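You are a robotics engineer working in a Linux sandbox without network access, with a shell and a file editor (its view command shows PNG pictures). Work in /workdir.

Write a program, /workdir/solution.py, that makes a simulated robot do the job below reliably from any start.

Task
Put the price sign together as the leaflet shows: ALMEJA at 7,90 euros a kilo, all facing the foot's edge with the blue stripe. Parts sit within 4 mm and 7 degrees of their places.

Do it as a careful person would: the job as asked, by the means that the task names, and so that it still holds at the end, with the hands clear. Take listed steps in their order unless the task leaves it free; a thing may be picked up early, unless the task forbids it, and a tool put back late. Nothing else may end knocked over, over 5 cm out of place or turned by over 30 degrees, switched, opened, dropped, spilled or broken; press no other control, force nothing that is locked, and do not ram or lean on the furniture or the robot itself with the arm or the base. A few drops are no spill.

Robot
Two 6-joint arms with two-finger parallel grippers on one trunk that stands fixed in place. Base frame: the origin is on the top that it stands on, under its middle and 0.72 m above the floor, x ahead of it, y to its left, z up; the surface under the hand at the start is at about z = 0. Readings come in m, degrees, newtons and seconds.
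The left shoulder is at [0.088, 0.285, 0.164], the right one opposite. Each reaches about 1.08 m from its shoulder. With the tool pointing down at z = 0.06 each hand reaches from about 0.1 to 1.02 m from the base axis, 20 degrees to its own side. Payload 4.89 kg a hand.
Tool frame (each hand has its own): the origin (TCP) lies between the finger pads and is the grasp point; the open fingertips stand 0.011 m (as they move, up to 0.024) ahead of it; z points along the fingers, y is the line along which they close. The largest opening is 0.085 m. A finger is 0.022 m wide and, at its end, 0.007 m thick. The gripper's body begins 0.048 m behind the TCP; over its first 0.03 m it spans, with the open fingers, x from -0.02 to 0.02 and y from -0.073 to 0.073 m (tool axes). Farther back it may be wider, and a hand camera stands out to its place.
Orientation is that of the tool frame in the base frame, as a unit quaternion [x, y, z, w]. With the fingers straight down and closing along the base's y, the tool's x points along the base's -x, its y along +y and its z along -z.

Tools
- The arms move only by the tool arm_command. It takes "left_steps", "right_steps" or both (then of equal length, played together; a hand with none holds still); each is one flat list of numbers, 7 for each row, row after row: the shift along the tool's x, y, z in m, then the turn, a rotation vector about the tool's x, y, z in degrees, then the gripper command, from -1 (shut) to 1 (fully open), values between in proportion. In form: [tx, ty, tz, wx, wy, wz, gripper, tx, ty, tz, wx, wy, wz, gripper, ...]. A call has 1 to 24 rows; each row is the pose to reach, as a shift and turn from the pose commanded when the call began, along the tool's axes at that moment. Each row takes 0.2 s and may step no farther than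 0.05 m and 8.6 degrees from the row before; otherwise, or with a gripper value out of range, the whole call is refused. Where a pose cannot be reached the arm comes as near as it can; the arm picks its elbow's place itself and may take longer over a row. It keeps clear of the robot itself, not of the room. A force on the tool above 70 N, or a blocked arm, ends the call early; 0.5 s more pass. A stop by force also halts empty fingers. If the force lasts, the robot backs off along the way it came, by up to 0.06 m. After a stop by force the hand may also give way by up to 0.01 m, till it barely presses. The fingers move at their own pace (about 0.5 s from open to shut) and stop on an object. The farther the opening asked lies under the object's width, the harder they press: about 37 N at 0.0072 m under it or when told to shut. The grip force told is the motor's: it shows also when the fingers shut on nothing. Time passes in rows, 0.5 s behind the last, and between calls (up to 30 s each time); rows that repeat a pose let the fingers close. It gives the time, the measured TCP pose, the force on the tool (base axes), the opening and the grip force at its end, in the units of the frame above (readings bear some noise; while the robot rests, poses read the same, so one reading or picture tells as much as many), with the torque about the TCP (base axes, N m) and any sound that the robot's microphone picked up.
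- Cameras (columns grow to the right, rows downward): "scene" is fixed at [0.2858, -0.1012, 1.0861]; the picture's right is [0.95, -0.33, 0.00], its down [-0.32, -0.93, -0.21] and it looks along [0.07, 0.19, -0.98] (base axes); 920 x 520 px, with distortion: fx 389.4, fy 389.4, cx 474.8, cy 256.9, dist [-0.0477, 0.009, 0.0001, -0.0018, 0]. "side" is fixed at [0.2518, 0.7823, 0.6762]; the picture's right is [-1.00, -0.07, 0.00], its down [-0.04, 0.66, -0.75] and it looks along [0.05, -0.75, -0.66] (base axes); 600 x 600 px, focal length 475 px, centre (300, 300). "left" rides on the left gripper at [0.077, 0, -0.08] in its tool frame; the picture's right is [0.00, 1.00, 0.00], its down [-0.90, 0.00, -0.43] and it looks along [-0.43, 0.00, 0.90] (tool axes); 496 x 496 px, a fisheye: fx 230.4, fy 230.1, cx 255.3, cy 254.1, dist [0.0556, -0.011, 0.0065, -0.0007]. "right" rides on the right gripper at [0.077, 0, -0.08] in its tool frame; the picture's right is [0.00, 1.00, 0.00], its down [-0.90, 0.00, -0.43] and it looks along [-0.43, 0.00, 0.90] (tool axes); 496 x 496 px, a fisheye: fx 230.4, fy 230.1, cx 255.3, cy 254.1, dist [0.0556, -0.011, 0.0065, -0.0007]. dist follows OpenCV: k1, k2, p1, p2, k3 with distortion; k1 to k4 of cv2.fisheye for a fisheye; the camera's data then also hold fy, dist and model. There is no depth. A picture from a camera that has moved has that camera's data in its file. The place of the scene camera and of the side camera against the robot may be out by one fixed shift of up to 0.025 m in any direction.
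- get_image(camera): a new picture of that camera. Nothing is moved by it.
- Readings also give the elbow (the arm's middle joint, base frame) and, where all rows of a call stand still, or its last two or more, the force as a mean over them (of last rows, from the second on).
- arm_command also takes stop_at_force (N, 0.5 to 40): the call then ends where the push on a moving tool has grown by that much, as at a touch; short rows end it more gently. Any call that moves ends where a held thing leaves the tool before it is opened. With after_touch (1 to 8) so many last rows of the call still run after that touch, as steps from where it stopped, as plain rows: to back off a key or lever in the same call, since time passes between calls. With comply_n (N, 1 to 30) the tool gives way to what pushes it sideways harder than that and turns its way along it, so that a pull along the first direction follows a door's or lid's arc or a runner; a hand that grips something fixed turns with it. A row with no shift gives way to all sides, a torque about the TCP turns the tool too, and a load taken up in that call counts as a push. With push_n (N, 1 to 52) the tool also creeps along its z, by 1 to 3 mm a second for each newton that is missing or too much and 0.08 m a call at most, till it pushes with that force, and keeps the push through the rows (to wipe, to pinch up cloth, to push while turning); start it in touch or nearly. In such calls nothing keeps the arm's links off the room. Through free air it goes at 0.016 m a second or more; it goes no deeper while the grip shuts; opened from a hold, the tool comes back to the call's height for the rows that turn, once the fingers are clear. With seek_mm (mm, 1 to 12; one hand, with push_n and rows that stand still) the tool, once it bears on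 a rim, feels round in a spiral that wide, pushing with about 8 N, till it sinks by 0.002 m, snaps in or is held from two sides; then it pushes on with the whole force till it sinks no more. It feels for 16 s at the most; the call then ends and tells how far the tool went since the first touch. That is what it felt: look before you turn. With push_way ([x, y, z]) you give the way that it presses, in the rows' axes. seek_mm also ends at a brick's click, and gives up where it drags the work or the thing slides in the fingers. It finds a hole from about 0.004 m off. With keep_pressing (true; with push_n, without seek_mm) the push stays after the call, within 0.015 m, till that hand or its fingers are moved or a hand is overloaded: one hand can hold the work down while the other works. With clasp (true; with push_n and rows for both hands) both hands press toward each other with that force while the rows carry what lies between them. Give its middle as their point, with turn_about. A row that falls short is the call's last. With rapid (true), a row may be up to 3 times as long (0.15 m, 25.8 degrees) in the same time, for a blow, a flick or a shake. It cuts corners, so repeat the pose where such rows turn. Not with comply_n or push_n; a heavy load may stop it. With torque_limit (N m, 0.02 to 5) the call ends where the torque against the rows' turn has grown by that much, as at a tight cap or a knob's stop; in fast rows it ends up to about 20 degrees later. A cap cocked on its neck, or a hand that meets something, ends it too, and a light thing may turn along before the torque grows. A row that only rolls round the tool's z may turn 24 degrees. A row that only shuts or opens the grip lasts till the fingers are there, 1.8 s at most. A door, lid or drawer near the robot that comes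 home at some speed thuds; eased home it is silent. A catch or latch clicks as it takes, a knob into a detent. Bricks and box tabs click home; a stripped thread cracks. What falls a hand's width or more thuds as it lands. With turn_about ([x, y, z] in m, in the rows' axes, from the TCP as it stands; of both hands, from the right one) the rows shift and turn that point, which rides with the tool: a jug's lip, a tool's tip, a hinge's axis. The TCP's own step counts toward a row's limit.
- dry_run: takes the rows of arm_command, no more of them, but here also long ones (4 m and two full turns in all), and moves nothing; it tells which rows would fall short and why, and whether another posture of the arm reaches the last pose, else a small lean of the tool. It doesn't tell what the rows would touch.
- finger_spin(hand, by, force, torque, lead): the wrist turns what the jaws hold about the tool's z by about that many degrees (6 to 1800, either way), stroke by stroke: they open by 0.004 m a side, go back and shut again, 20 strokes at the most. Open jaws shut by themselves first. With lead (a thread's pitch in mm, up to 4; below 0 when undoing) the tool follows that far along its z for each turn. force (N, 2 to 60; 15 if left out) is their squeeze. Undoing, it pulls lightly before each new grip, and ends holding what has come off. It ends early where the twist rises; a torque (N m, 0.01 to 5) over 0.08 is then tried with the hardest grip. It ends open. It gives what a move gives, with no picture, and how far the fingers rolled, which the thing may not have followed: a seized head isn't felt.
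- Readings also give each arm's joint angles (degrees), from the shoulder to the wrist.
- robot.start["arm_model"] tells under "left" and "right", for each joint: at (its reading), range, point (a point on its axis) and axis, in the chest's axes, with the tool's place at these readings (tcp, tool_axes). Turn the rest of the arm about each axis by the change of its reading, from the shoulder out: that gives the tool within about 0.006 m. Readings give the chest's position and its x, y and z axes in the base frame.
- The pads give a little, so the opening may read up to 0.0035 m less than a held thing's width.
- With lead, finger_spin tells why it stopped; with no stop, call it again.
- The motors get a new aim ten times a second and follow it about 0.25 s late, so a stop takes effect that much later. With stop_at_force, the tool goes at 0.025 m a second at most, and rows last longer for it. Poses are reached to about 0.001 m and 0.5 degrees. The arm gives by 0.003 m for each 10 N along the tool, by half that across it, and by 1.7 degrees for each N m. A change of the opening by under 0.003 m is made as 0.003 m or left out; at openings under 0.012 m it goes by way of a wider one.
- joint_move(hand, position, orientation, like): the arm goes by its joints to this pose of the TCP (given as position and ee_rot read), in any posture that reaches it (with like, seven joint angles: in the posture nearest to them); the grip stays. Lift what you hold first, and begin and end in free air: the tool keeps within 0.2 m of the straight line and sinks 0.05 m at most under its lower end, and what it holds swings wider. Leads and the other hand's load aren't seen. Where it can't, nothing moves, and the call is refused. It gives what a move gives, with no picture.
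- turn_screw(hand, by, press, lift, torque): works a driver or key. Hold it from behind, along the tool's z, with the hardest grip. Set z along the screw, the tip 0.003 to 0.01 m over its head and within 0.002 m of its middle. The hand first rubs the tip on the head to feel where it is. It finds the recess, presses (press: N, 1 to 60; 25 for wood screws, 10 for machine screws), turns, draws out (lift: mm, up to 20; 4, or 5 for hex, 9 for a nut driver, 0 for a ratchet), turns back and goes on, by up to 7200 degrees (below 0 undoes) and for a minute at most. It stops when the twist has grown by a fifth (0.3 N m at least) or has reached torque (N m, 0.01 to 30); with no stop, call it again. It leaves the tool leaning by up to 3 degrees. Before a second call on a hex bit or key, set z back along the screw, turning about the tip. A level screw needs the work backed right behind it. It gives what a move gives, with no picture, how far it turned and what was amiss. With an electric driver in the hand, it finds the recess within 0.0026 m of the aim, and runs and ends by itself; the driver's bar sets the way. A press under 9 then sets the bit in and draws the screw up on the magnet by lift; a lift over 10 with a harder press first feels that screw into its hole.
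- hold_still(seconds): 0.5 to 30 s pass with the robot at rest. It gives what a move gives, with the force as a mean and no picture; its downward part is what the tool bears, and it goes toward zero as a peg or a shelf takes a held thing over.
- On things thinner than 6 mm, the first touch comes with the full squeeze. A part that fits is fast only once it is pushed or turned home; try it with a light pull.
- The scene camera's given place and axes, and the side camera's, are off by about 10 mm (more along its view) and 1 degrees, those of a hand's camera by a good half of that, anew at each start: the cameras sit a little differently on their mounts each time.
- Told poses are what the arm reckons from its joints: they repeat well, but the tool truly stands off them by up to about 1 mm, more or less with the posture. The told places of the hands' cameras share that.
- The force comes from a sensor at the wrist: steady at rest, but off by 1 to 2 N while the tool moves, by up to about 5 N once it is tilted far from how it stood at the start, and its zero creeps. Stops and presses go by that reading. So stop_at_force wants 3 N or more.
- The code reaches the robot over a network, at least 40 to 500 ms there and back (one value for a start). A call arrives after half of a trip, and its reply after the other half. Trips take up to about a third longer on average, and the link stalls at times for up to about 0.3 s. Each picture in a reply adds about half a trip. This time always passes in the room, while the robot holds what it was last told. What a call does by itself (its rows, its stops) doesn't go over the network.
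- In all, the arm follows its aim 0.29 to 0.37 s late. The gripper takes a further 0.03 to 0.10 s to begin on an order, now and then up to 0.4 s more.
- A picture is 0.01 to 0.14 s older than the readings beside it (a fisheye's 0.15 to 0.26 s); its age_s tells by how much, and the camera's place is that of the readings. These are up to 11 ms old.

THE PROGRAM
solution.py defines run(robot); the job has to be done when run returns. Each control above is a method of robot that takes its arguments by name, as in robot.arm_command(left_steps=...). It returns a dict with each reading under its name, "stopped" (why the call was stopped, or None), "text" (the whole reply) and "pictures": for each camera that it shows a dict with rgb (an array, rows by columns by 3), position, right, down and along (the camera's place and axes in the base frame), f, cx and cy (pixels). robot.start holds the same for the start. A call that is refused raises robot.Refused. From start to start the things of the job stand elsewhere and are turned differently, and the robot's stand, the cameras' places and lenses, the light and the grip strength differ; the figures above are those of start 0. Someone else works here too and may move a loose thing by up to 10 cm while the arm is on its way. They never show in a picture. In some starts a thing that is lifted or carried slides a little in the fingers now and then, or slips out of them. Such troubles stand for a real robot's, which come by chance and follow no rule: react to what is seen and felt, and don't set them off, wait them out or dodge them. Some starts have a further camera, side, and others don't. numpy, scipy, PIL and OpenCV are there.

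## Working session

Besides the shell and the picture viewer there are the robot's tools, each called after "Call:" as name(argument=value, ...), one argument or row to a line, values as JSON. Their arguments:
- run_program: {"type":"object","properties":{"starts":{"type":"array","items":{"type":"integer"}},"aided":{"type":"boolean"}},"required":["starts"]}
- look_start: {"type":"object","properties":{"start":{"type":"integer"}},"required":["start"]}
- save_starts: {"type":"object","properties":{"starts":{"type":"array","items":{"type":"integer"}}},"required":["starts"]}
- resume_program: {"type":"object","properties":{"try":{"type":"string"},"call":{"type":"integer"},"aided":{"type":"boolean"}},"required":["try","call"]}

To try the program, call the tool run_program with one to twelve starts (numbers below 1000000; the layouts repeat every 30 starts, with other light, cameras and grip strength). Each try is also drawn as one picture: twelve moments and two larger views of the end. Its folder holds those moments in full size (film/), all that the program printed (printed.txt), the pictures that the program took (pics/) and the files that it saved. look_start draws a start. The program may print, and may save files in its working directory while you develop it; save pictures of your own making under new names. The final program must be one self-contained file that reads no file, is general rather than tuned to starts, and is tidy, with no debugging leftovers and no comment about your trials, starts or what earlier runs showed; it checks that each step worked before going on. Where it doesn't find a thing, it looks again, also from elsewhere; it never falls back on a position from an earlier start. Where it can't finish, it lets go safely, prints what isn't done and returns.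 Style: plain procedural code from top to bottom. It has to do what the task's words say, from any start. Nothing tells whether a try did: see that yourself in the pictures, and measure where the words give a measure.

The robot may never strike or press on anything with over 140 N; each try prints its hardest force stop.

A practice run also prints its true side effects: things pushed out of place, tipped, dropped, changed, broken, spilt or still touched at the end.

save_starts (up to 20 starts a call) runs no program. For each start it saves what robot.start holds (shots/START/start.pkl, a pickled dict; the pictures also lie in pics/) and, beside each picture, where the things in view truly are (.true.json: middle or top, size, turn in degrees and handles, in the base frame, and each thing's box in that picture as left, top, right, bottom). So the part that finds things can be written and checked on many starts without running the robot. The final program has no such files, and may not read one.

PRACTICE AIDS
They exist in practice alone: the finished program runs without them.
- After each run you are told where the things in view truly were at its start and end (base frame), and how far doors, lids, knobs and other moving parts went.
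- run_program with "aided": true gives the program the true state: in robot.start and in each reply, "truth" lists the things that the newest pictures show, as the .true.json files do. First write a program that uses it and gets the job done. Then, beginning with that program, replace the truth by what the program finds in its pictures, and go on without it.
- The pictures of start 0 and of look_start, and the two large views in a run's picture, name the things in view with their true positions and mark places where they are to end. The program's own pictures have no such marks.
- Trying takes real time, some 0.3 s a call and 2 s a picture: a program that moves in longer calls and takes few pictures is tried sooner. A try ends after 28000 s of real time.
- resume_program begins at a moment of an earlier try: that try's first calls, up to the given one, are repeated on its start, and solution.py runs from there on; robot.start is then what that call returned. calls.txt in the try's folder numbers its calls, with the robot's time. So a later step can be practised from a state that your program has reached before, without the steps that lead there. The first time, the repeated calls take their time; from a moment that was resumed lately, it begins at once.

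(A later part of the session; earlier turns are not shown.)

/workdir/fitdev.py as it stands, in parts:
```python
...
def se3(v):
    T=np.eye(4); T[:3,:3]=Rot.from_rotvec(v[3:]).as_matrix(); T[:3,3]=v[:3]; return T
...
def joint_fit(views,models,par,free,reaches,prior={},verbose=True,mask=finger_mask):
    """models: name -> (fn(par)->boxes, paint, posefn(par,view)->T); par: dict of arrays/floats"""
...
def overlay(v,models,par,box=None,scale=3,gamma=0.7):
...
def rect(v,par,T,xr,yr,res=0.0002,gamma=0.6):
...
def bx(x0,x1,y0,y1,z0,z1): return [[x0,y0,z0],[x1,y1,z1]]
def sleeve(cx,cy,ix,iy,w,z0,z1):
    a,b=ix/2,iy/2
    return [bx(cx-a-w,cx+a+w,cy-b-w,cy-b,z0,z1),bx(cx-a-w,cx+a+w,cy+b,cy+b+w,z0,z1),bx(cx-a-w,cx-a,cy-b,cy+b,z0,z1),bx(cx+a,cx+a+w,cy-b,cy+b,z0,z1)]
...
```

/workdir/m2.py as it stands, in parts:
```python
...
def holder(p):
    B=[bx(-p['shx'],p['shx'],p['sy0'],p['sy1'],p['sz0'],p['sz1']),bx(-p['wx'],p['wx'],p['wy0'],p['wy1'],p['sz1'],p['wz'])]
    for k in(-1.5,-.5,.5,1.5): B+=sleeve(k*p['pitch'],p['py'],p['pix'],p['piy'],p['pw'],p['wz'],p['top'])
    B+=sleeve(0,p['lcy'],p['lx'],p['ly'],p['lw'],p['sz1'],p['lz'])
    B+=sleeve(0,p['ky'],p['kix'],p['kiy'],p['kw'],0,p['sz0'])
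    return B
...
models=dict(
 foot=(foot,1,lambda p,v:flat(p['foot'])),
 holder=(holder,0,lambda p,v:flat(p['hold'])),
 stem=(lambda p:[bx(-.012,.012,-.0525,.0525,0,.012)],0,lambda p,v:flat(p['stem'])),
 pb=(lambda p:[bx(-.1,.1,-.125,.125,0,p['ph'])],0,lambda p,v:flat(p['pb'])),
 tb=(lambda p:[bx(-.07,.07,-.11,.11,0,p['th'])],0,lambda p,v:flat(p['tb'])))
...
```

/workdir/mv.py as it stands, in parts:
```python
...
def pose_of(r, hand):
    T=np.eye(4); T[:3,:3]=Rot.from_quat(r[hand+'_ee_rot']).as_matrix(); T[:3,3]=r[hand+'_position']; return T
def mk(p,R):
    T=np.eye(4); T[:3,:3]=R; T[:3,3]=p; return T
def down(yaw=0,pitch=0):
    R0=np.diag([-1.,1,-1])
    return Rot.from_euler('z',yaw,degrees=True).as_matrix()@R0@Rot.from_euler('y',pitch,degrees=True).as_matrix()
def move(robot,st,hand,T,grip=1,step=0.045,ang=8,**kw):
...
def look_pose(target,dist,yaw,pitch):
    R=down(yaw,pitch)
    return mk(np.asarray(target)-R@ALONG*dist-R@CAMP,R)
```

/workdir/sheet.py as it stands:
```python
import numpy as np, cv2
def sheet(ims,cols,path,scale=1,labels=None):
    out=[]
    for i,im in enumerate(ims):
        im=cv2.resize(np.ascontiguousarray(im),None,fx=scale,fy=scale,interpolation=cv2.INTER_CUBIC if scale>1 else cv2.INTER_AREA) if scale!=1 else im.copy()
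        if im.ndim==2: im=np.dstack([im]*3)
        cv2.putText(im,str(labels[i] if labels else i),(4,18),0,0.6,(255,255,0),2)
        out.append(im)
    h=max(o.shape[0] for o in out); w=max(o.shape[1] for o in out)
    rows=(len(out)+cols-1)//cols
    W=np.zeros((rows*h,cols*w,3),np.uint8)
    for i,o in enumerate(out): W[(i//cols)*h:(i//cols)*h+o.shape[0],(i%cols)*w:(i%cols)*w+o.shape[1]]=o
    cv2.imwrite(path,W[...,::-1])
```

View /workdir/tmp/b.png

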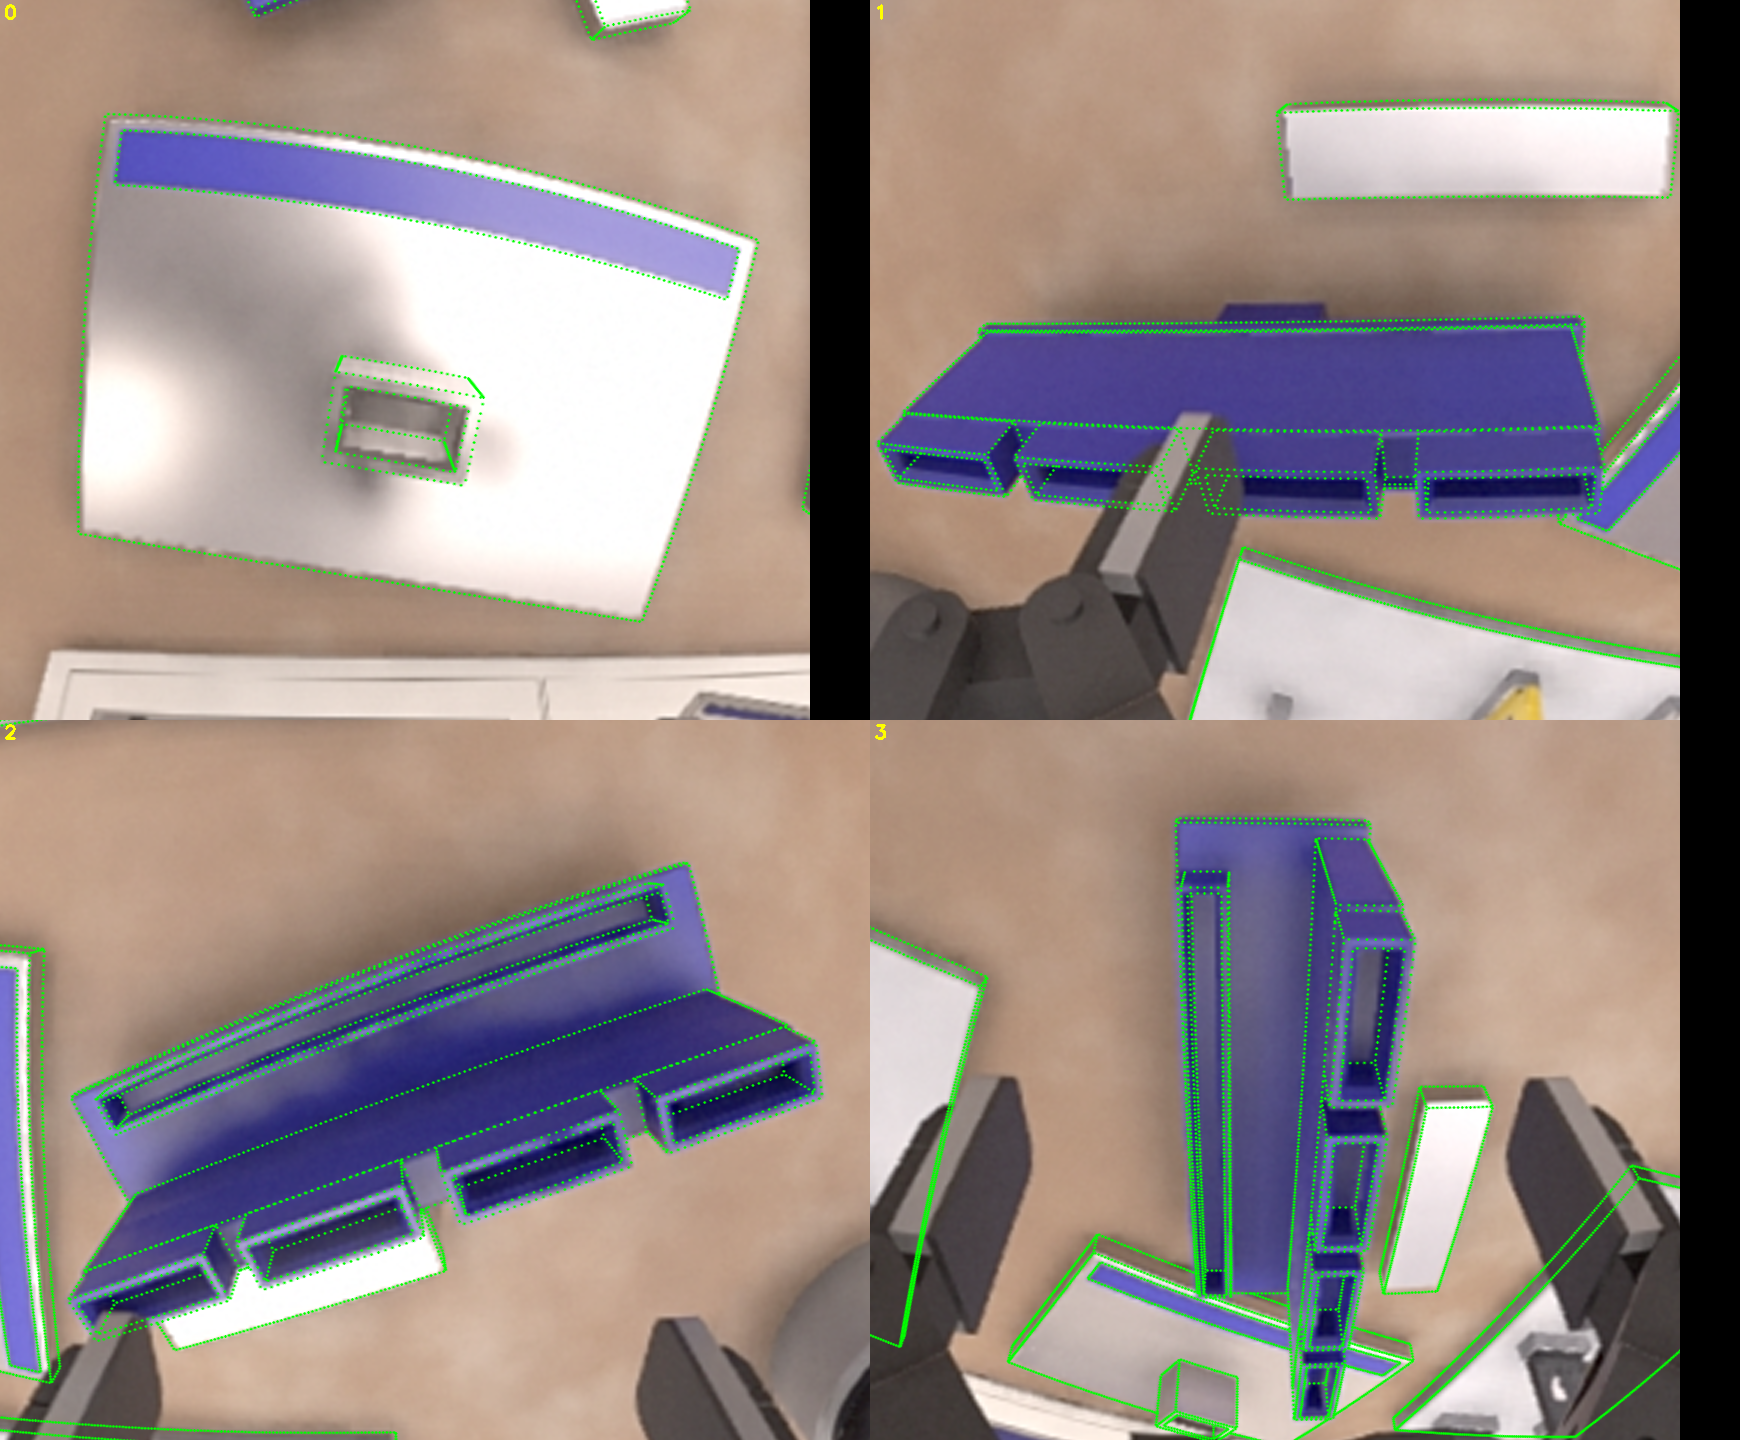

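```bash
cd /workdir; cat > kin0.py <<'EOF'
import numpy as np
MIRROR=np.diag([1.,-1,1,1])
def ik(hand,T):
    if hand=='left': T=MIRROR@T@MIRROR
    x,z=T[:3,0],T[:3,2]; w=T[:3,3]-0.242*z-np.array([0.06,-0.42,0.164])
    r=np.hypot(w[0],w[1])
    if r<0.135: return None
    q1=np.arctan2(w[1],w[0])-np.arcsin(0.134/r)
    e=np.array([np.cos(q1),np.sin(q1),0]); n=np.array([-e[1],e[0],0]); k=np.array([0,0,1.])
    q6=np.arccos(np.clip(z@n,-1,1)); phi=np.arctan2(-z@e,-z[2]); f=np.cos(phi)*e-np.sin(phi)*k
    p=w-0.1*f; a,b=p@e,p[2]; c=(a*a+b*b-0.425**2-0.392**2)/(2*0.425*0.392)
    if abs(c)>1: return None
    q4=np.arccos(c); q2=np.arctan2(a,b)-np.arctan2(0.392*np.sin(q4),0.425+0.392*c)
    q7=np.arctan2(np.cross(-f,x)@z,-f@x)
    return np.degrees([q1,q2,q4,q2+q4-phi,q6,q7])
EOF
python3 -c "
from kin0 import *; import pickle
V=pickle.load(open('runs/005_start5/views.pkl','rb'))
print(np.abs([ik(v['hand'],v['T'])-np.delete(v['q'],2) for v in V]).max(0))
"
cat mv.py > solution.py; cat >> solution.py <<'EOF'
def run(robot):
    s=robot.start
    st={h:pose_of(s,h) for h in('left','right')}
    log=[]
    def snap(hand,tag):
        r=robot.hold_still(seconds=0.5)
        p=robot.get_image(camera=hand)['pictures'][hand]
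        log.append(dict(tag=tag,hand=hand,cam=p,T=pose_of(r,hand),q=r[hand+'_joint angles'],Ts={h:pose_of(r,h) for h in st},w={h:r[h+'_gripper_width'] for h in st}))
    def rep(tag,r,h): print(tag,r['stopped'],r[h+'_position'],r[h+'_gripper_width'],r[h+'_grip_force'],r[h+'_wrist_force'],r[h+'_ft_torque'])
    def lean(yaw,az,tilt): return Rot.from_rotvec(np.array([np.sin(np.radians(az)),-np.cos(np.radians(az)),0])*tilt,degrees=True).as_matrix()@down(yaw)
    def aim(c,az,tilt,dist):
        return look_pose(c,dist,az,-(tilt-25.5))
    G={'left':1,'right':1}
    def go(h,T,**kw): return move(robot,st,h,T,G[h],**kw)
    for h in ('left','right'):
        T=st[h].copy(); T[2,3]=0.36; go(h,T)
    go('left',mk([0.3,0.35,0.36],down(0)))
    go('right',mk([0.25,-0.15,0.36],down(0)))
    # empty gripper seen by the other hand
    c=np.array([0.3,-0.08,0.25])
    go('right',mk(c,down(0)))
    go('left',aim(c+[0,0,0.05],-90,80,0.24)); snap('left','grip'); 
    go('right',mk(c,down(90)))
    for g in (1,0,-0.5,-1):
        G['right']=g; r=go('right',st['right']); r=robot.hold_still(seconds=0.5); rep('g%s'%g,r,'right'); snap('left','grip'); snap('right','own')
    G['right']=1
    go('right',mk(c,down(-90))); snap('left','grip')
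    go('left',mk([0.3,0.3,0.3],down(0)))
    # holder
    a=np.radians(21.73); R=down(21.73); p=np.array([0.2148,-0.1214,0.066])+0.0165*np.array([-np.sin(a),np.cos(a),0])
    G['right']=0
    go('right',mk(p+[0,0,0.1],R)); go('right',mk(p,R),step=0.02); snap('right','pregrasp')
    G['right']=-1; r=go('right',st['right']); r=robot.hold_still(seconds=0.5); rep('holder',r,'right'); snap('right','holder')
    go('right',mk(p+[0,0,0.15],R)); r=robot.hold_still(seconds=1); rep('lifted',r,'right'); snap('right','holder')
    c=np.array([0.28,-0.06,0.25])
    go('right',mk(c,lean(0,90,0)))
    go('left',aim(c+[0,0,-0.02],-90,75,0.17))
    for yaw,tilt in ((0,0),(0,45),(45,60),(90,45),(135,55),(170,45),(170,0)):
        go('right',mk(c,lean(yaw,90,tilt))); snap('left','holder')
    snap('right','holder')
    go('left',mk([0.3,0.3,0.3],down(0)))
    go('right',mk(c,down(90)));go('right',mk(p+[0,0,0.1],R)); go('right',mk(p+[0,0,0.0003],R),step=0.02)
    G['right']=0; go('right',st['right']); go('right',mk(p+[0,0,0.15],R))
    # plate
    R=down(-92.07); p=np.array([0.4357,-0.3266,0.05]); G['right']=-0.2
    go('right',mk(p+[0,0,0.15],R)); go('right',mk(p,R),step=0.02); snap('right','pregrasp')
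    G['right']=-1; r=go('right',st['right']); r=robot.hold_still(seconds=0.5); rep('plate',r,'right')
    go('right',mk(p+[0,0,0.2],R)); r=robot.hold_still(seconds=1); rep('lifted',r,'right'); snap('right','plate')
    go('right',mk(c,down(0)))
    go('left',aim(c+[0,0,-0.02],-90,75,0.16))
    for yaw,tilt in ((0,0),(40,45),(170,20)):
        go('right',mk(c,lean(yaw,90,tilt))); snap('left','plate')
    go('left',mk([0.3,0.3,0.3],down(0)))
    go('right',mk(c,down(60)));go('right',mk(p+[0,0,0.15],R)); snap('right','block');  go('right',mk(p+[0,0,0.0003],R),step=0.02)
    G['right']=-0.2; go('right',st['right']); go('right',mk(p+[0,0,0.15],R))
    go('right',mk([0.3,-0.3,0.3],down(0)))
    # tile
    R=down(-88.06); p=np.array([0.3193,0.0823,0.068]); G['left']=-0.2
    go('left',mk(p+[0,0,0.15],R)); go('left',mk(p,R),step=0.02); snap('left','pregrasp')
    G['left']=-1; r=go('left',st['left']); r=robot.hold_still(seconds=0.5); rep('tile',r,'left')
    go('left',mk(p+[0,0,0.2],R)); r=robot.hold_still(seconds=1); rep('lifted',r,'left'); snap('left','tile')
    c=np.array([0.28,0.06,0.25])
    go('left',mk(c,down(0)))
    go('right',aim(c+[0,0,-0.02],90,75,0.15))
    for yaw,tilt in ((0,0),(-40,45),(-90,20),(-170,20)):
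        go('left',mk(c,lean(yaw,-90,tilt))); snap('right','tile')
    pickle.dump(log,open('views.pkl','wb'))
EOF
```

```text
[0.10066464 0.11502885 0.11458709 0.13214405 0.1185007  0.13869769]
```

Call:
run_program(
  starts=[5],
  aided=true,
)

```text
start 5: the program ran to its end; ended at 200 s after 134 calls; force stops 1, the hardest at 82 N; side effects: ps seven is still touched; picture: runs/006_start5/film.png
truly, at the start (base frame, m): sign foot middle [0.395, -0.076, 0.02], turned -99.0 degrees; sign stem middle [0.249, -0.036, 0.006], turned -69.0 degrees; tile holder middle [0.215, -0.122, 0.043], turned 22.0 degrees; clam name plate middle [0.435, -0.326, 0.033], turned -92.0 degrees; seven tile middle [0.319, 0.082, 0.044], turned -88.0 degrees; nine tile middle [0.404, 0.085, 0.044], turned -88.0 degrees; zero tile middle [0.232, 0.153, 0.044], turned -88.0 degrees; kilo tile middle [0.317, 0.156, 0.044], turned -88.0 degrees; leaflet middle [0.579, 0.02, 0.133], turned -90.0 degrees; mussel name plate middle [0.35, -0.323, 0.033], turned -92.0 degrees; two tile middle [0.402, 0.159, 0.044], turned -88.0 degrees; plate block middle [0.34, -0.322, 0.02], turned -92.0 degrees; tile block middle [0.318, 0.119, 0.011], turned -88.0 degrees
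truly, at the end (base frame, m): sign foot middle [0.395, -0.076, 0.02], turned -99.0 degrees; sign stem middle [0.249, -0.036, 0.006], turned -69.0 degrees; tile holder middle [0.23, -0.119, 0.043], turned 26.0 degrees; clam name plate middle [0.51, -0.327, 0.009], turned -94.0 degrees; seven tile middle [0.264, 0.048, 0.227], turned -168.0 degrees; nine tile middle [0.4, 0.085, 0.044], turned -88.0 degrees; zero tile middle [0.227, 0.153, 0.044], turned -88.0 degrees; kilo tile middle [0.307, 0.156, 0.044], turned -88.0 degrees; four tile middle [0.23, 0.079, 0.044], turned -88.0 degrees; tile block middle [0.314, 0.119, 0.011], turned -88.0 degrees; two tile middle [0.397, 0.159, 0.044], turned -88.0 degrees; leaflet middle [0.579, 0.02, 0.133], turned -90.0 degrees; mussel name plate middle [0.383, -0.32, 0.033], turned -94.0 degrees
g1 None [0.2998, -0.0801, 0.2501] 0.0851 0.1 [-0.2, 0.1, 0.3] [-0.02, -0.05, -0.02]
g0 None [0.2998, -0.0801, 0.2501] 0.0423 0.0 [-0.4, 0.0, 0.2] [0.0, -0.07, -0.01]
g-0.5 None [0.2998, -0.0801, 0.25] 0.0213 0.0 [-0.3, 0.0, 0.3] [0.0, -0.07, -0.01]
g-1 None [0.2997, -0.0801, 0.25] 0.0 19.0 [-0.4, -0.1, 0.1] [0.02, -0.07, -0.01]
holder None [0.2086, -0.1066, 0.0664] 0.0129 25.5 [-0.4, -0.4, 0.6] [0.01, -0.09, -0.02]
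lifted None [0.2084, -0.1065, 0.2159] 0.0129 26.5 [0.1, 0.0, -1.4] [0.0, 0.01, 0.0]
STOP stopped in row 3 (left hand): the force on the tool passed its limit at 82 N (the readings are from after the stop); the commanded pose is now the measured one
plate None [0.4587, -0.3106, 0.0574] 0.0287 11.9 [1.6, 0.1, 4.6] [-0.03, -0.06, -0.03]
lifted None [0.4493, -0.3121, 0.2557] 0.0 21.0 [-0.1, 0.0, -0.2] [0.0, -0.04, 0.0]
tile None [0.3119, 0.0849, 0.0823] 0.0059 24.4 [-0.4, -0.3, 0.2] [-0.01, -0.05, 0.0]
lifted None [0.3019, 0.0862, 0.2815] 0.0059 24.7 [0.1, -0.1, -0.5] [0.01, 0.0, 0.0]
```

```bash
cd /workdir; python3 -c "
import pickle,numpy as np
from sheet import *
L=pickle.load(open('runs/006_start5/views.pkl','rb'))
g=lambda im:(255*(im/255.)**0.7).astype(np.uint8)
print([(i,l['tag'],l['hand'],l['T'][:3,3].round(3).tolist()) for i,l in enumerate(L)])
ii=[0,1,2,5,7,8,9,10,11,13,14,15,16,17,18,19,28,29,30,32]
sheet([g(L[i]['cam']['rgb'][30:450,40:460]) for i in ii],5,'tmp/a.png',0.85,labels=ii)
"
```

```text
[(0, 'grip', 'left', [0.3, 0.047, 0.358]), (1, 'grip', 'left', [0.3, 0.047, 0.358]), (2, 'own', 'right', [0.3, -0.08, 0.25]), (3, 'grip', 'left', [0.3, 0.047, 0.358]), (4, 'own', 'right', [0.3, -0.08, 0.25]), (5, 'grip', 'left', [0.3, 0.047, 0.358]), (6, 'own', 'right', [0.3, -0.08, 0.25]), (7, 'grip', 'left', [0.3, 0.047, 0.358]), (8, 'own', 'right', [0.3, -0.08, 0.25]), (9, 'grip', 'left', [0.3, 0.047, 0.358]), (10, 'pregrasp', 'right', [0.209, -0.106, 0.066]), (11, 'holder', 'right', [0.209, -0.107, 0.066]), (12, 'holder', 'right', [0.208, -0.106, 0.216]), (13, 'holder', 'left', [0.28, -0.007, 0.281]), (14, 'holder', 'left', [0.28, -0.007, 0.281]), (15, 'holder', 'left', [0.28, -0.006, 0.283]), (16, 'holder', 'left', [0.278, -0.004, 0.284]), (17, 'holder', 'left',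 [0.268, -0.005, 0.293]), (18, 'holder', 'left', [0.263, -0.003, 0.295]), (19, 'holder', 'left', [0.266, -0.004, 0.293]), (20, 'holder', 'right', [0.276, -0.057, 0.25]), (21, 'pregrasp', 'right', [0.458, -0.311, 0.057]), (22, 'plate', 'right', [0.449, -0.312, 0.256]), (23, 'plate', 'left', [0.266, -0.014, 0.291]), (24, 'plate', 'left', [0.266, -0.014, 0.291]), (25, 'plate', 'left', [0.266, -0.014, 0.291]), (26, 'block', 'right', [0.451, -0.312, 0.206]), (27, 'pregrasp', 'left', [0.312, 0.085, 0.082]), (28, 'tile', 'left', [0.302, 0.086, 0.282]), (29, 'tile', 'right', [0.269, 0.029, 0.276]), (30, 'tile', 'right', [0.269, 0.029, 0.276]), (31, 'tile', 'right', [0.269, 0.029, 0.276]), (32, 'tile', 'right', [0.269, 0.029, 0.276])]
```

View /workdir/tmp/a.png

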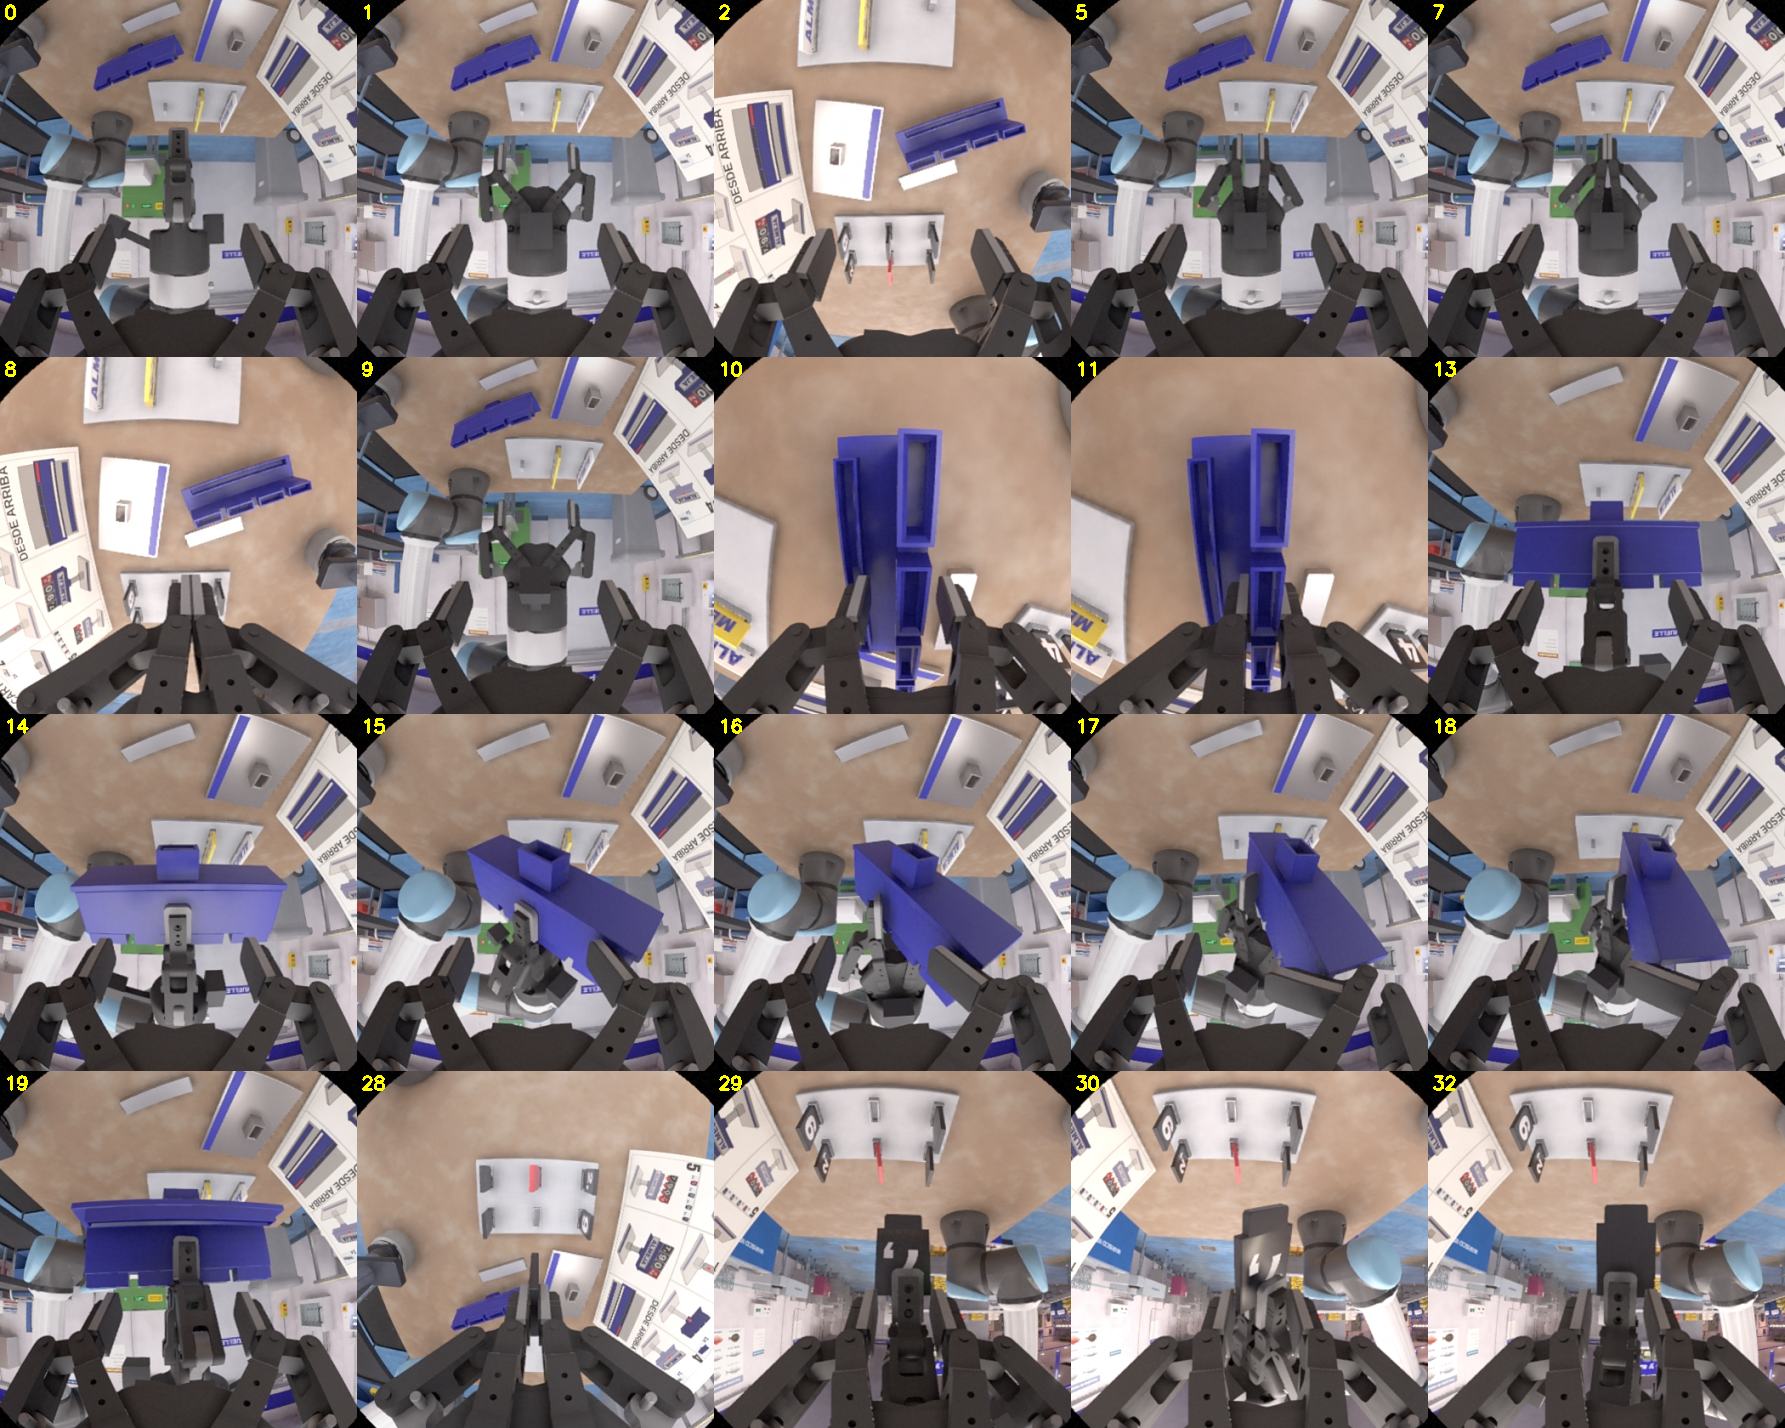

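```bash
cd /workdir; cat > m3.py <<'EOF'
from m2 import *
par=pickle.load(open('tmp/par2.pkl','rb'))
L=pickle.load(open('runs/006_start5/views.pkl','rb'))
par.update(ky=0.008,kix=0.027,kiy=0.015,kw=0.003,th=0.008,ph=0.008,
  tx=0.037,ty=0.085,tix=0.0335,tiy=0.0085,tw=0.0017,tz=0.021,t0=0.012,t1=0.024,t2=0.077,thw=0.0205,tgw=0.015,tt=0.003,
  p0=0.010,p1=0.022,p2=0.056,phw=0.085,pgw=0.075,pt=0.003,pya=0.095,pyb=0.01,plx=0.1535,ply=0.0085,plw=0.0017,plz=0.02,gy=-0.085,gx=0.011,gd=0.005)
def tb(p):
    B=[bx(-.07,.07,-.11,.11,0,p['th'])]
    for i in(-1,1):
        for j in(-1,0,1):
            x,y=i*p['tx'],j*p['ty']
            B+=sleeve(x,y,p['tix'],p['tiy'],p['tw'],p['th'],p['tz'])
            B+=[bx(x-p['tgw'],x+p['tgw'],y-p['tt'],y+p['tt'],p['t0'],p['t1']),bx(x-p['thw'],x+p['thw'],y-p['tt'],y+p['tt'],p['t1'],p['t2'])]
    return B
def pb(p):
    B=[bx(-.1,.1,-.125,.125,0,p['ph']),bx(-p['gx'],p['gx'],p['gy']-p['gd'],p['gy']+p['gd'],p['ph'],0.04)]
    for y in(p['pya'],p['pyb']):
        B+=sleeve(0,y,p['plx'],p['ply'],p['plw'],p['ph'],p['plz'])
        B+=[bx(-p['pgw'],p['pgw'],y-p['pt'],y+p['pt'],p['p0'],p['p1']),bx(-p['phw'],p['phw'],y-p['pt'],y+p['pt'],p['p1'],p['p2'])]
    return B
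models['tb']=(tb,0,models['tb'][2]); models['pb']=(pb,0,models['pb'][2])
if __name__=='__main__':
  W=V+[L[0],L[2]]
  import fitdev
  joint_fit(W,models,par,['cal_left','gy','ky'],[6,5,4,3,3])
  joint_fit(W,models,par,['cal_left','cal_right','hold','foot','stem','pb','tb']+'ph th tx ty tix tiy tz t1 t2 thw tgw tt p1 p2 phw pgw pt pya pyb plx ply plz gy gx gd ky'.split(),[3,3,2,2,1.5,1.5])
  print({k:np.round(v,4).tolist() for k,v in par.items()})
  pickle.dump(par,open('tmp/par3.pkl','wb'))
  sheet([overlay(V[28],models,par,(130,100,380,370),2),overlay(V[25],models,par,(90,70,380,370),2),overlay(V[26],models,par,(170,70,460,370),2)],3,'tmp/b.png')
  XZ=np.array([[1,0,0,0],[0,0,-1,0],[0,1,0,0],[0,0,0,1.]]); YZ=np.array([[0,0,1,0],[1,0,0,0],[0,1,0,0],[0,0,0,1.]])
  ims=[rect(L[0],par,L[0]['Ts']['right']@XZ,(-.12,.12),(-.2,.04),0.0005)]+[rect(L[i],par,L[i]['Ts']['right']@YZ,(-.09,.09),(-.2,.04),0.0005) for i in (1,3,7)]
  S=lambda y:se3(np.array([0,y,0,0,0,0]))
  ims+=[rect(L[13],par,L[13]['Ts']['right']@S(0.0065)@XZ,(-.1,.1),(-.04,.08),0.0004),rect(L[32],par,L[32]['Ts']['left']@S(0.003)@XZ,(-.04,.04),(-.02,.08),0.0002),rect(L[29],par,L[29]['Ts']['left']@S(-0.003)@XZ,(-.04,.04),(-.02,.08),0.0002)]
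  sheet(ims,4,'tmp/a.png',0.9)
EOF
time python3 m3.py
```

```text
6 46254 med 0.542
5 46172 med 0.497
4 46135 med 0.453
3 46014 med 0.419
3 46017 med 0.419
3 46062 med 0.35
3 45746 med 0.351
2 45235 med 0.33
2 45373 med 0.329
1.5 44292 med 0.312
1.5 44344 med 0.311
{'cal_right': [-0.0045, -0.0004, 0.002, -0.0018, 0.0005, -0.0082], 'cal_left': [0.0039, 0.0002, -0.0097, -0.0094, 0.0043, 0.0062], 'foot': [0.3952, -0.0761, -1.7307], 'stem': [0.2495, -0.0363, -1.2058], 'pb': [0.3409, -0.3232, -1.6067], 'tb': [0.3179, 0.1189, -1.5372], 'fh': 0.0101, 'ph': 0.0066, 'th': 0.0096, 'sx': 0.08, 's0': -0.0534, 's1': -0.0393, 'hold': [0.2148, -0.1214, 0.3794], 'sz0': 0.0239, 'sz1': 0.0282, 'shx': 0.0909, 'sy0': -0.0245, 'sy1': 0.0236, 'wy0': 0.0101, 'wy1': 0.0231, 'wx': 0.0872, 'wz': 0.0718, 'top': 0.0848, 'pitch': 0.0451, 'pix': 0.0337, 'piy': 0.0093, 'pw': 0.0017, 'py': 0.0164, 'lx': 0.1534, 'ly': 0.0081, 'lcy': -0.0169, 'lz': 0.0396, 'lw': 0.0015, 'ky': 0.0066, 'kix': 0.027, 'kiy': 0.015, 'kw': 0.003, 'fy': 0.0072, 'fix': 0.027, 'fiy': 0.015, 'fw': 0.0027, 'fz': 0.0387, 'tx': 0.037, 'ty': 0.085, 'tix': 0.034, 'tiy': 0.0097, 'tw': 0.0017, 'tz': 0.0201, 't0': 0.012, 't1': 0.0239, 't2': 0.0755, 'thw': 0.0202, 'tgw': 0.0171, 'tt': 0.0029, 'p0': 0.01, 'p1': 0.0202, 'p2': 0.0541, 'phw': 0.0849, 'pgw': 0.0752, 'pt': 0.003, 'pya': 0.095, 'pyb': 0.01, 'plx': 0.1547, 'ply': 0.0073, 'plw': 0.0017, 'plz': 0.0179, 'gy': -0.0848, 'gx': 0.0105, 'gd': 0.0049}
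real	0m23.503s
user	0m22.868s
sys	0m0.651s
```

View /workdir/tmp/a.png

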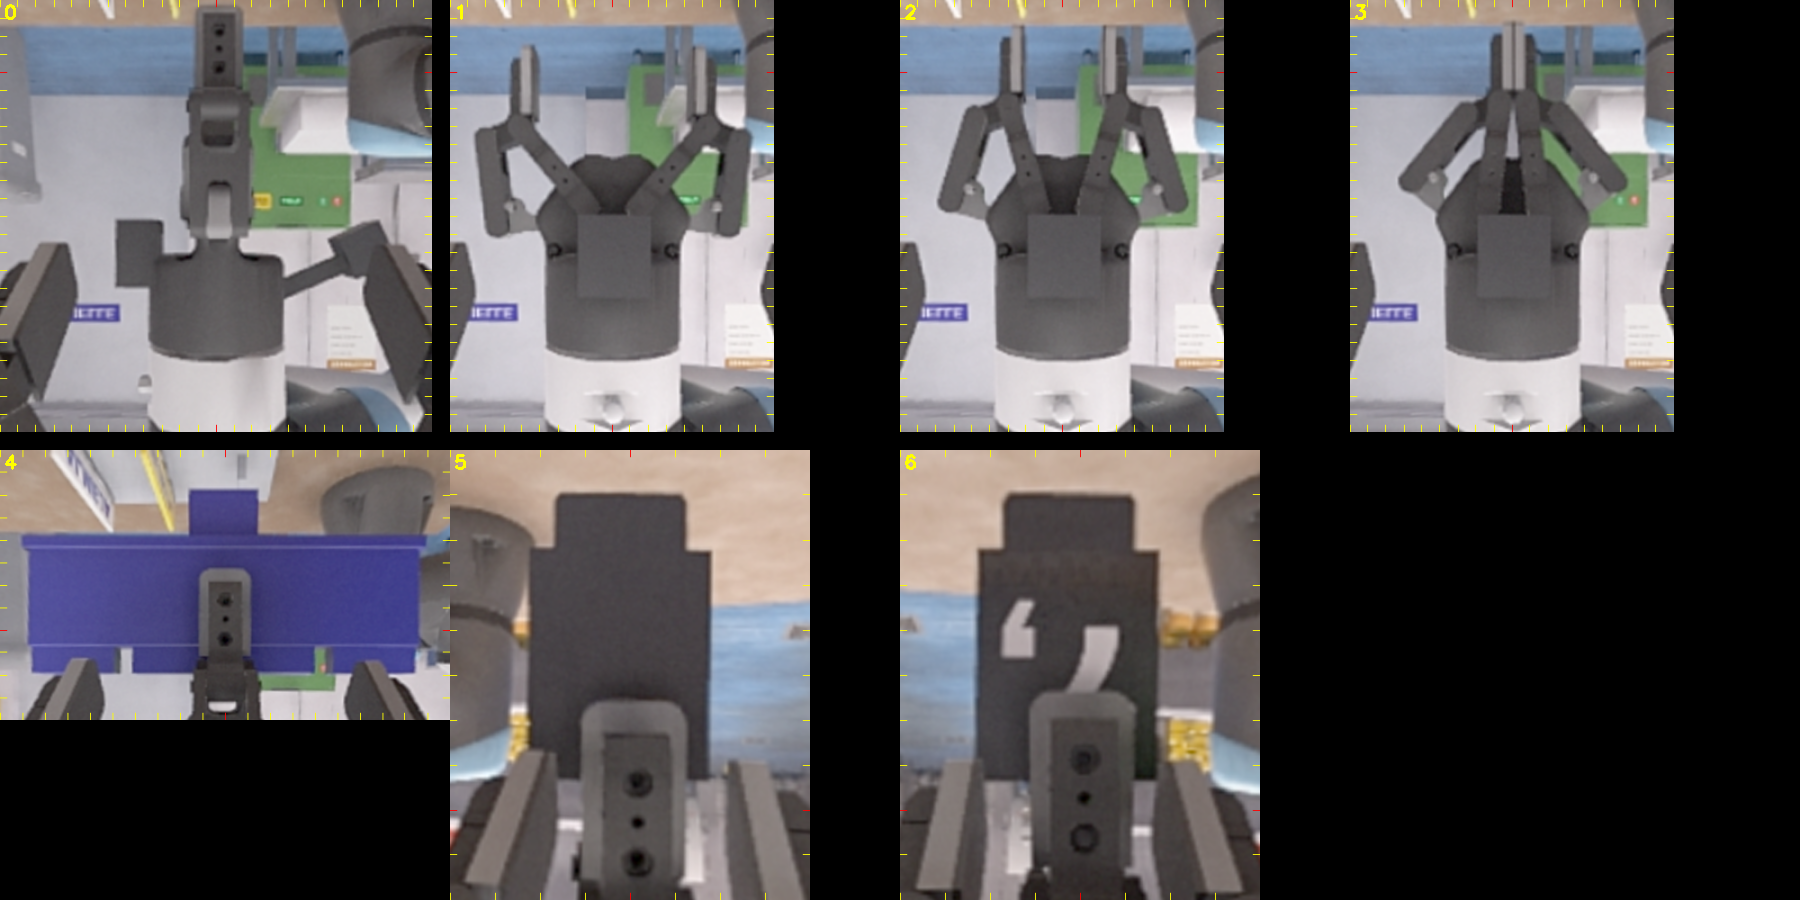

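View /workdir/tmp/b.png

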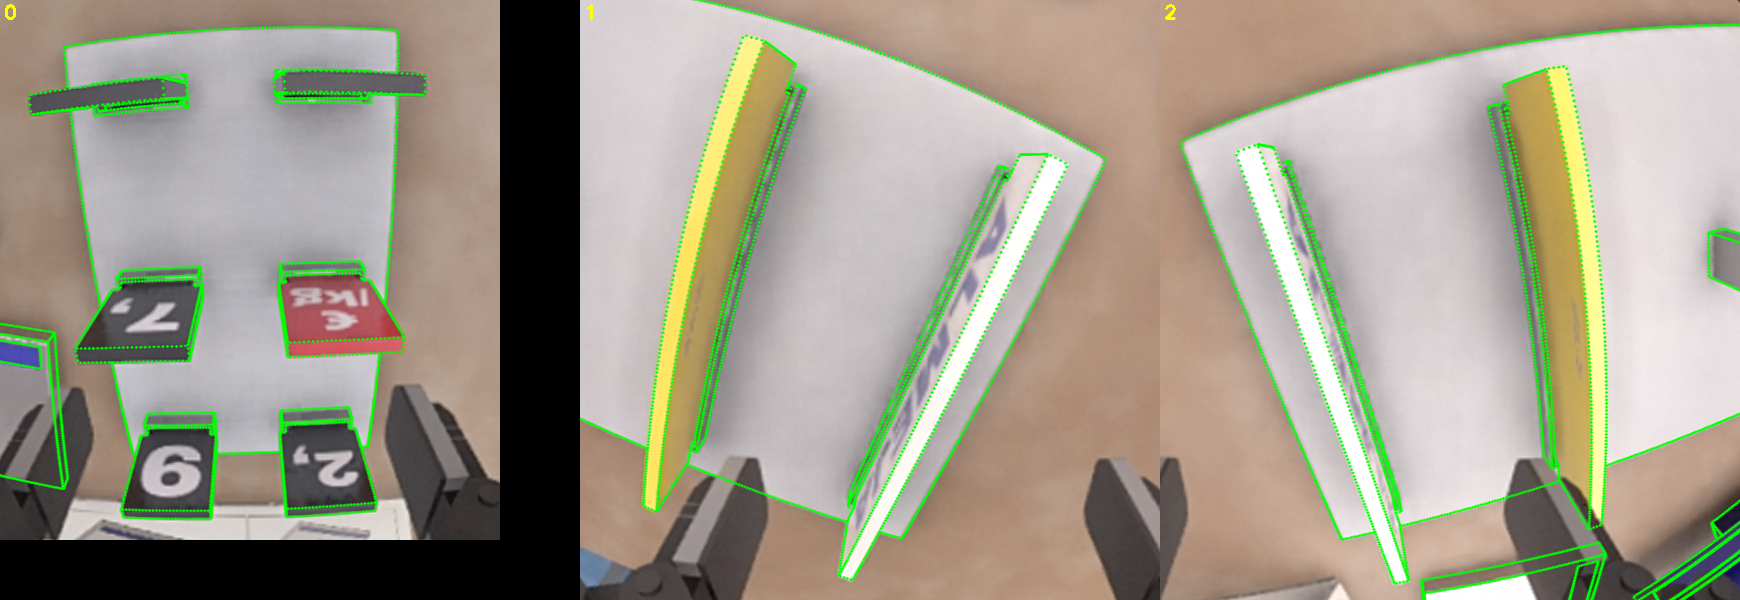

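```bash
cd /workdir; cat > m4.py <<'EOF'
from m3 import *
par=pickle.load(open('tmp/par3.pkl','rb'))
par.update(sz0=0.0245,sz1=0.0295,wz=0.073,top=0.086,lz=0.0408,sy0=-0.024,sy1=0.024,wy0=0.0102,wy1=0.0232,py=0.0167,lcy=-0.0167,kz=0.0)
G=np.linalg.inv(np.array([[-1,0,0,0],[0,1,0,0.0167],[0,0,-1,0.067],[0,0,0,1.]]))
W=[L[i] for i in (13,14,15,16,19,12,20)]
for i,v in enumerate(W): v['i']=i; par['g%d'%i]=np.zeros(6)
def holder2(p):
    B=holder(p)[:-4]+sleeve(0,p['ky'],p['kix'],p['kiy'],p['kw'],p['kz'],p['sz0']); return B
M=dict(holder=(holder2,0,lambda p,v:v['Ts']['right']@G@se3(p['g%d'%v['i']])))
gs=['g%d'%i for i in range(len(W))]
mask=lambda uv:(uv[:,1]>335)|(uv[:,1]>285)&(abs(uv[:,0]-255)>70)
joint_fit(W,M,par,gs,[8,6,5,4,3,3],mask=mask)
joint_fit(W,M,par,gs+'ky kix kiy kw kz sz0 sz1 sy0 sy1 wy0 wy1 wx wz lz lcy ly py piy'.split(),[3,2,2,1.5,1.5],mask=mask)
print({k:np.round(par[k],4).tolist() for k in gs+'ky kix kiy kw kz sz0 sz1 sy0 sy1 wy0 wy1 wx wz lz lcy ly py piy'.split()})
sheet([overlay(W[i],M,par,(100,130,420,340),2) for i in(1,2,3,4)],2,'tmp/a.png')
EOF
python3 m4.py | tail -2; python3 -c "
from PIL import Image
im=Image.open('runs/006_start5/film.png'); print(im.size); im=Image.open('runs/006_start5/film/03'+[f for f in __import__('os').listdir('runs/006_start5/film') if f.startswith('03')][0][2:]); print(im.size)"
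```

```text
1.5 3242 med 0.227
{'g0': [0.0008, -0.001, -0.0005, 0.0073, -0.0009, 0.0048], 'g1': [0.0007, -0.0016, 0.0008, -0.0024, -0.0002, -0.0033], 'g2': [-0.0009, -0.002, 0.0009, -0.0125, 0.0027, -0.0137], 'g3': [0.0004, -0.0036, -0.0016, -0.0198, 0.0016, 0.0478], 'g4': [0.0047, 0.0003, -0.0035, -0.0117, -0.065, 0.0043], 'g5': [0.0002, -0.0022, -0.0004, -0.0179, 0.0005, -0.0044], 'g6': [0.0042, -0.0, -0.0042, -0.013, -0.0565, 0.0027], 'ky': 0.0067, 'kix': 0.0273, 'kiy': 0.0148, 'kw': 0.0026, 'kz': 0.0003, 'sz0': 0.0244, 'sz1': 0.0291, 'sy0': -0.0241, 'sy1': 0.0235, 'wy0': 0.0102, 'wy1': 0.0234, 'wx': 0.0874, 'wz': 0.073, 'lz': 0.0406, 'lcy': -0.0162, 'ly': 0.0081, 'py': 0.0165, 'piy': 0.0094}
(1280, 1000)
(640, 400)
```

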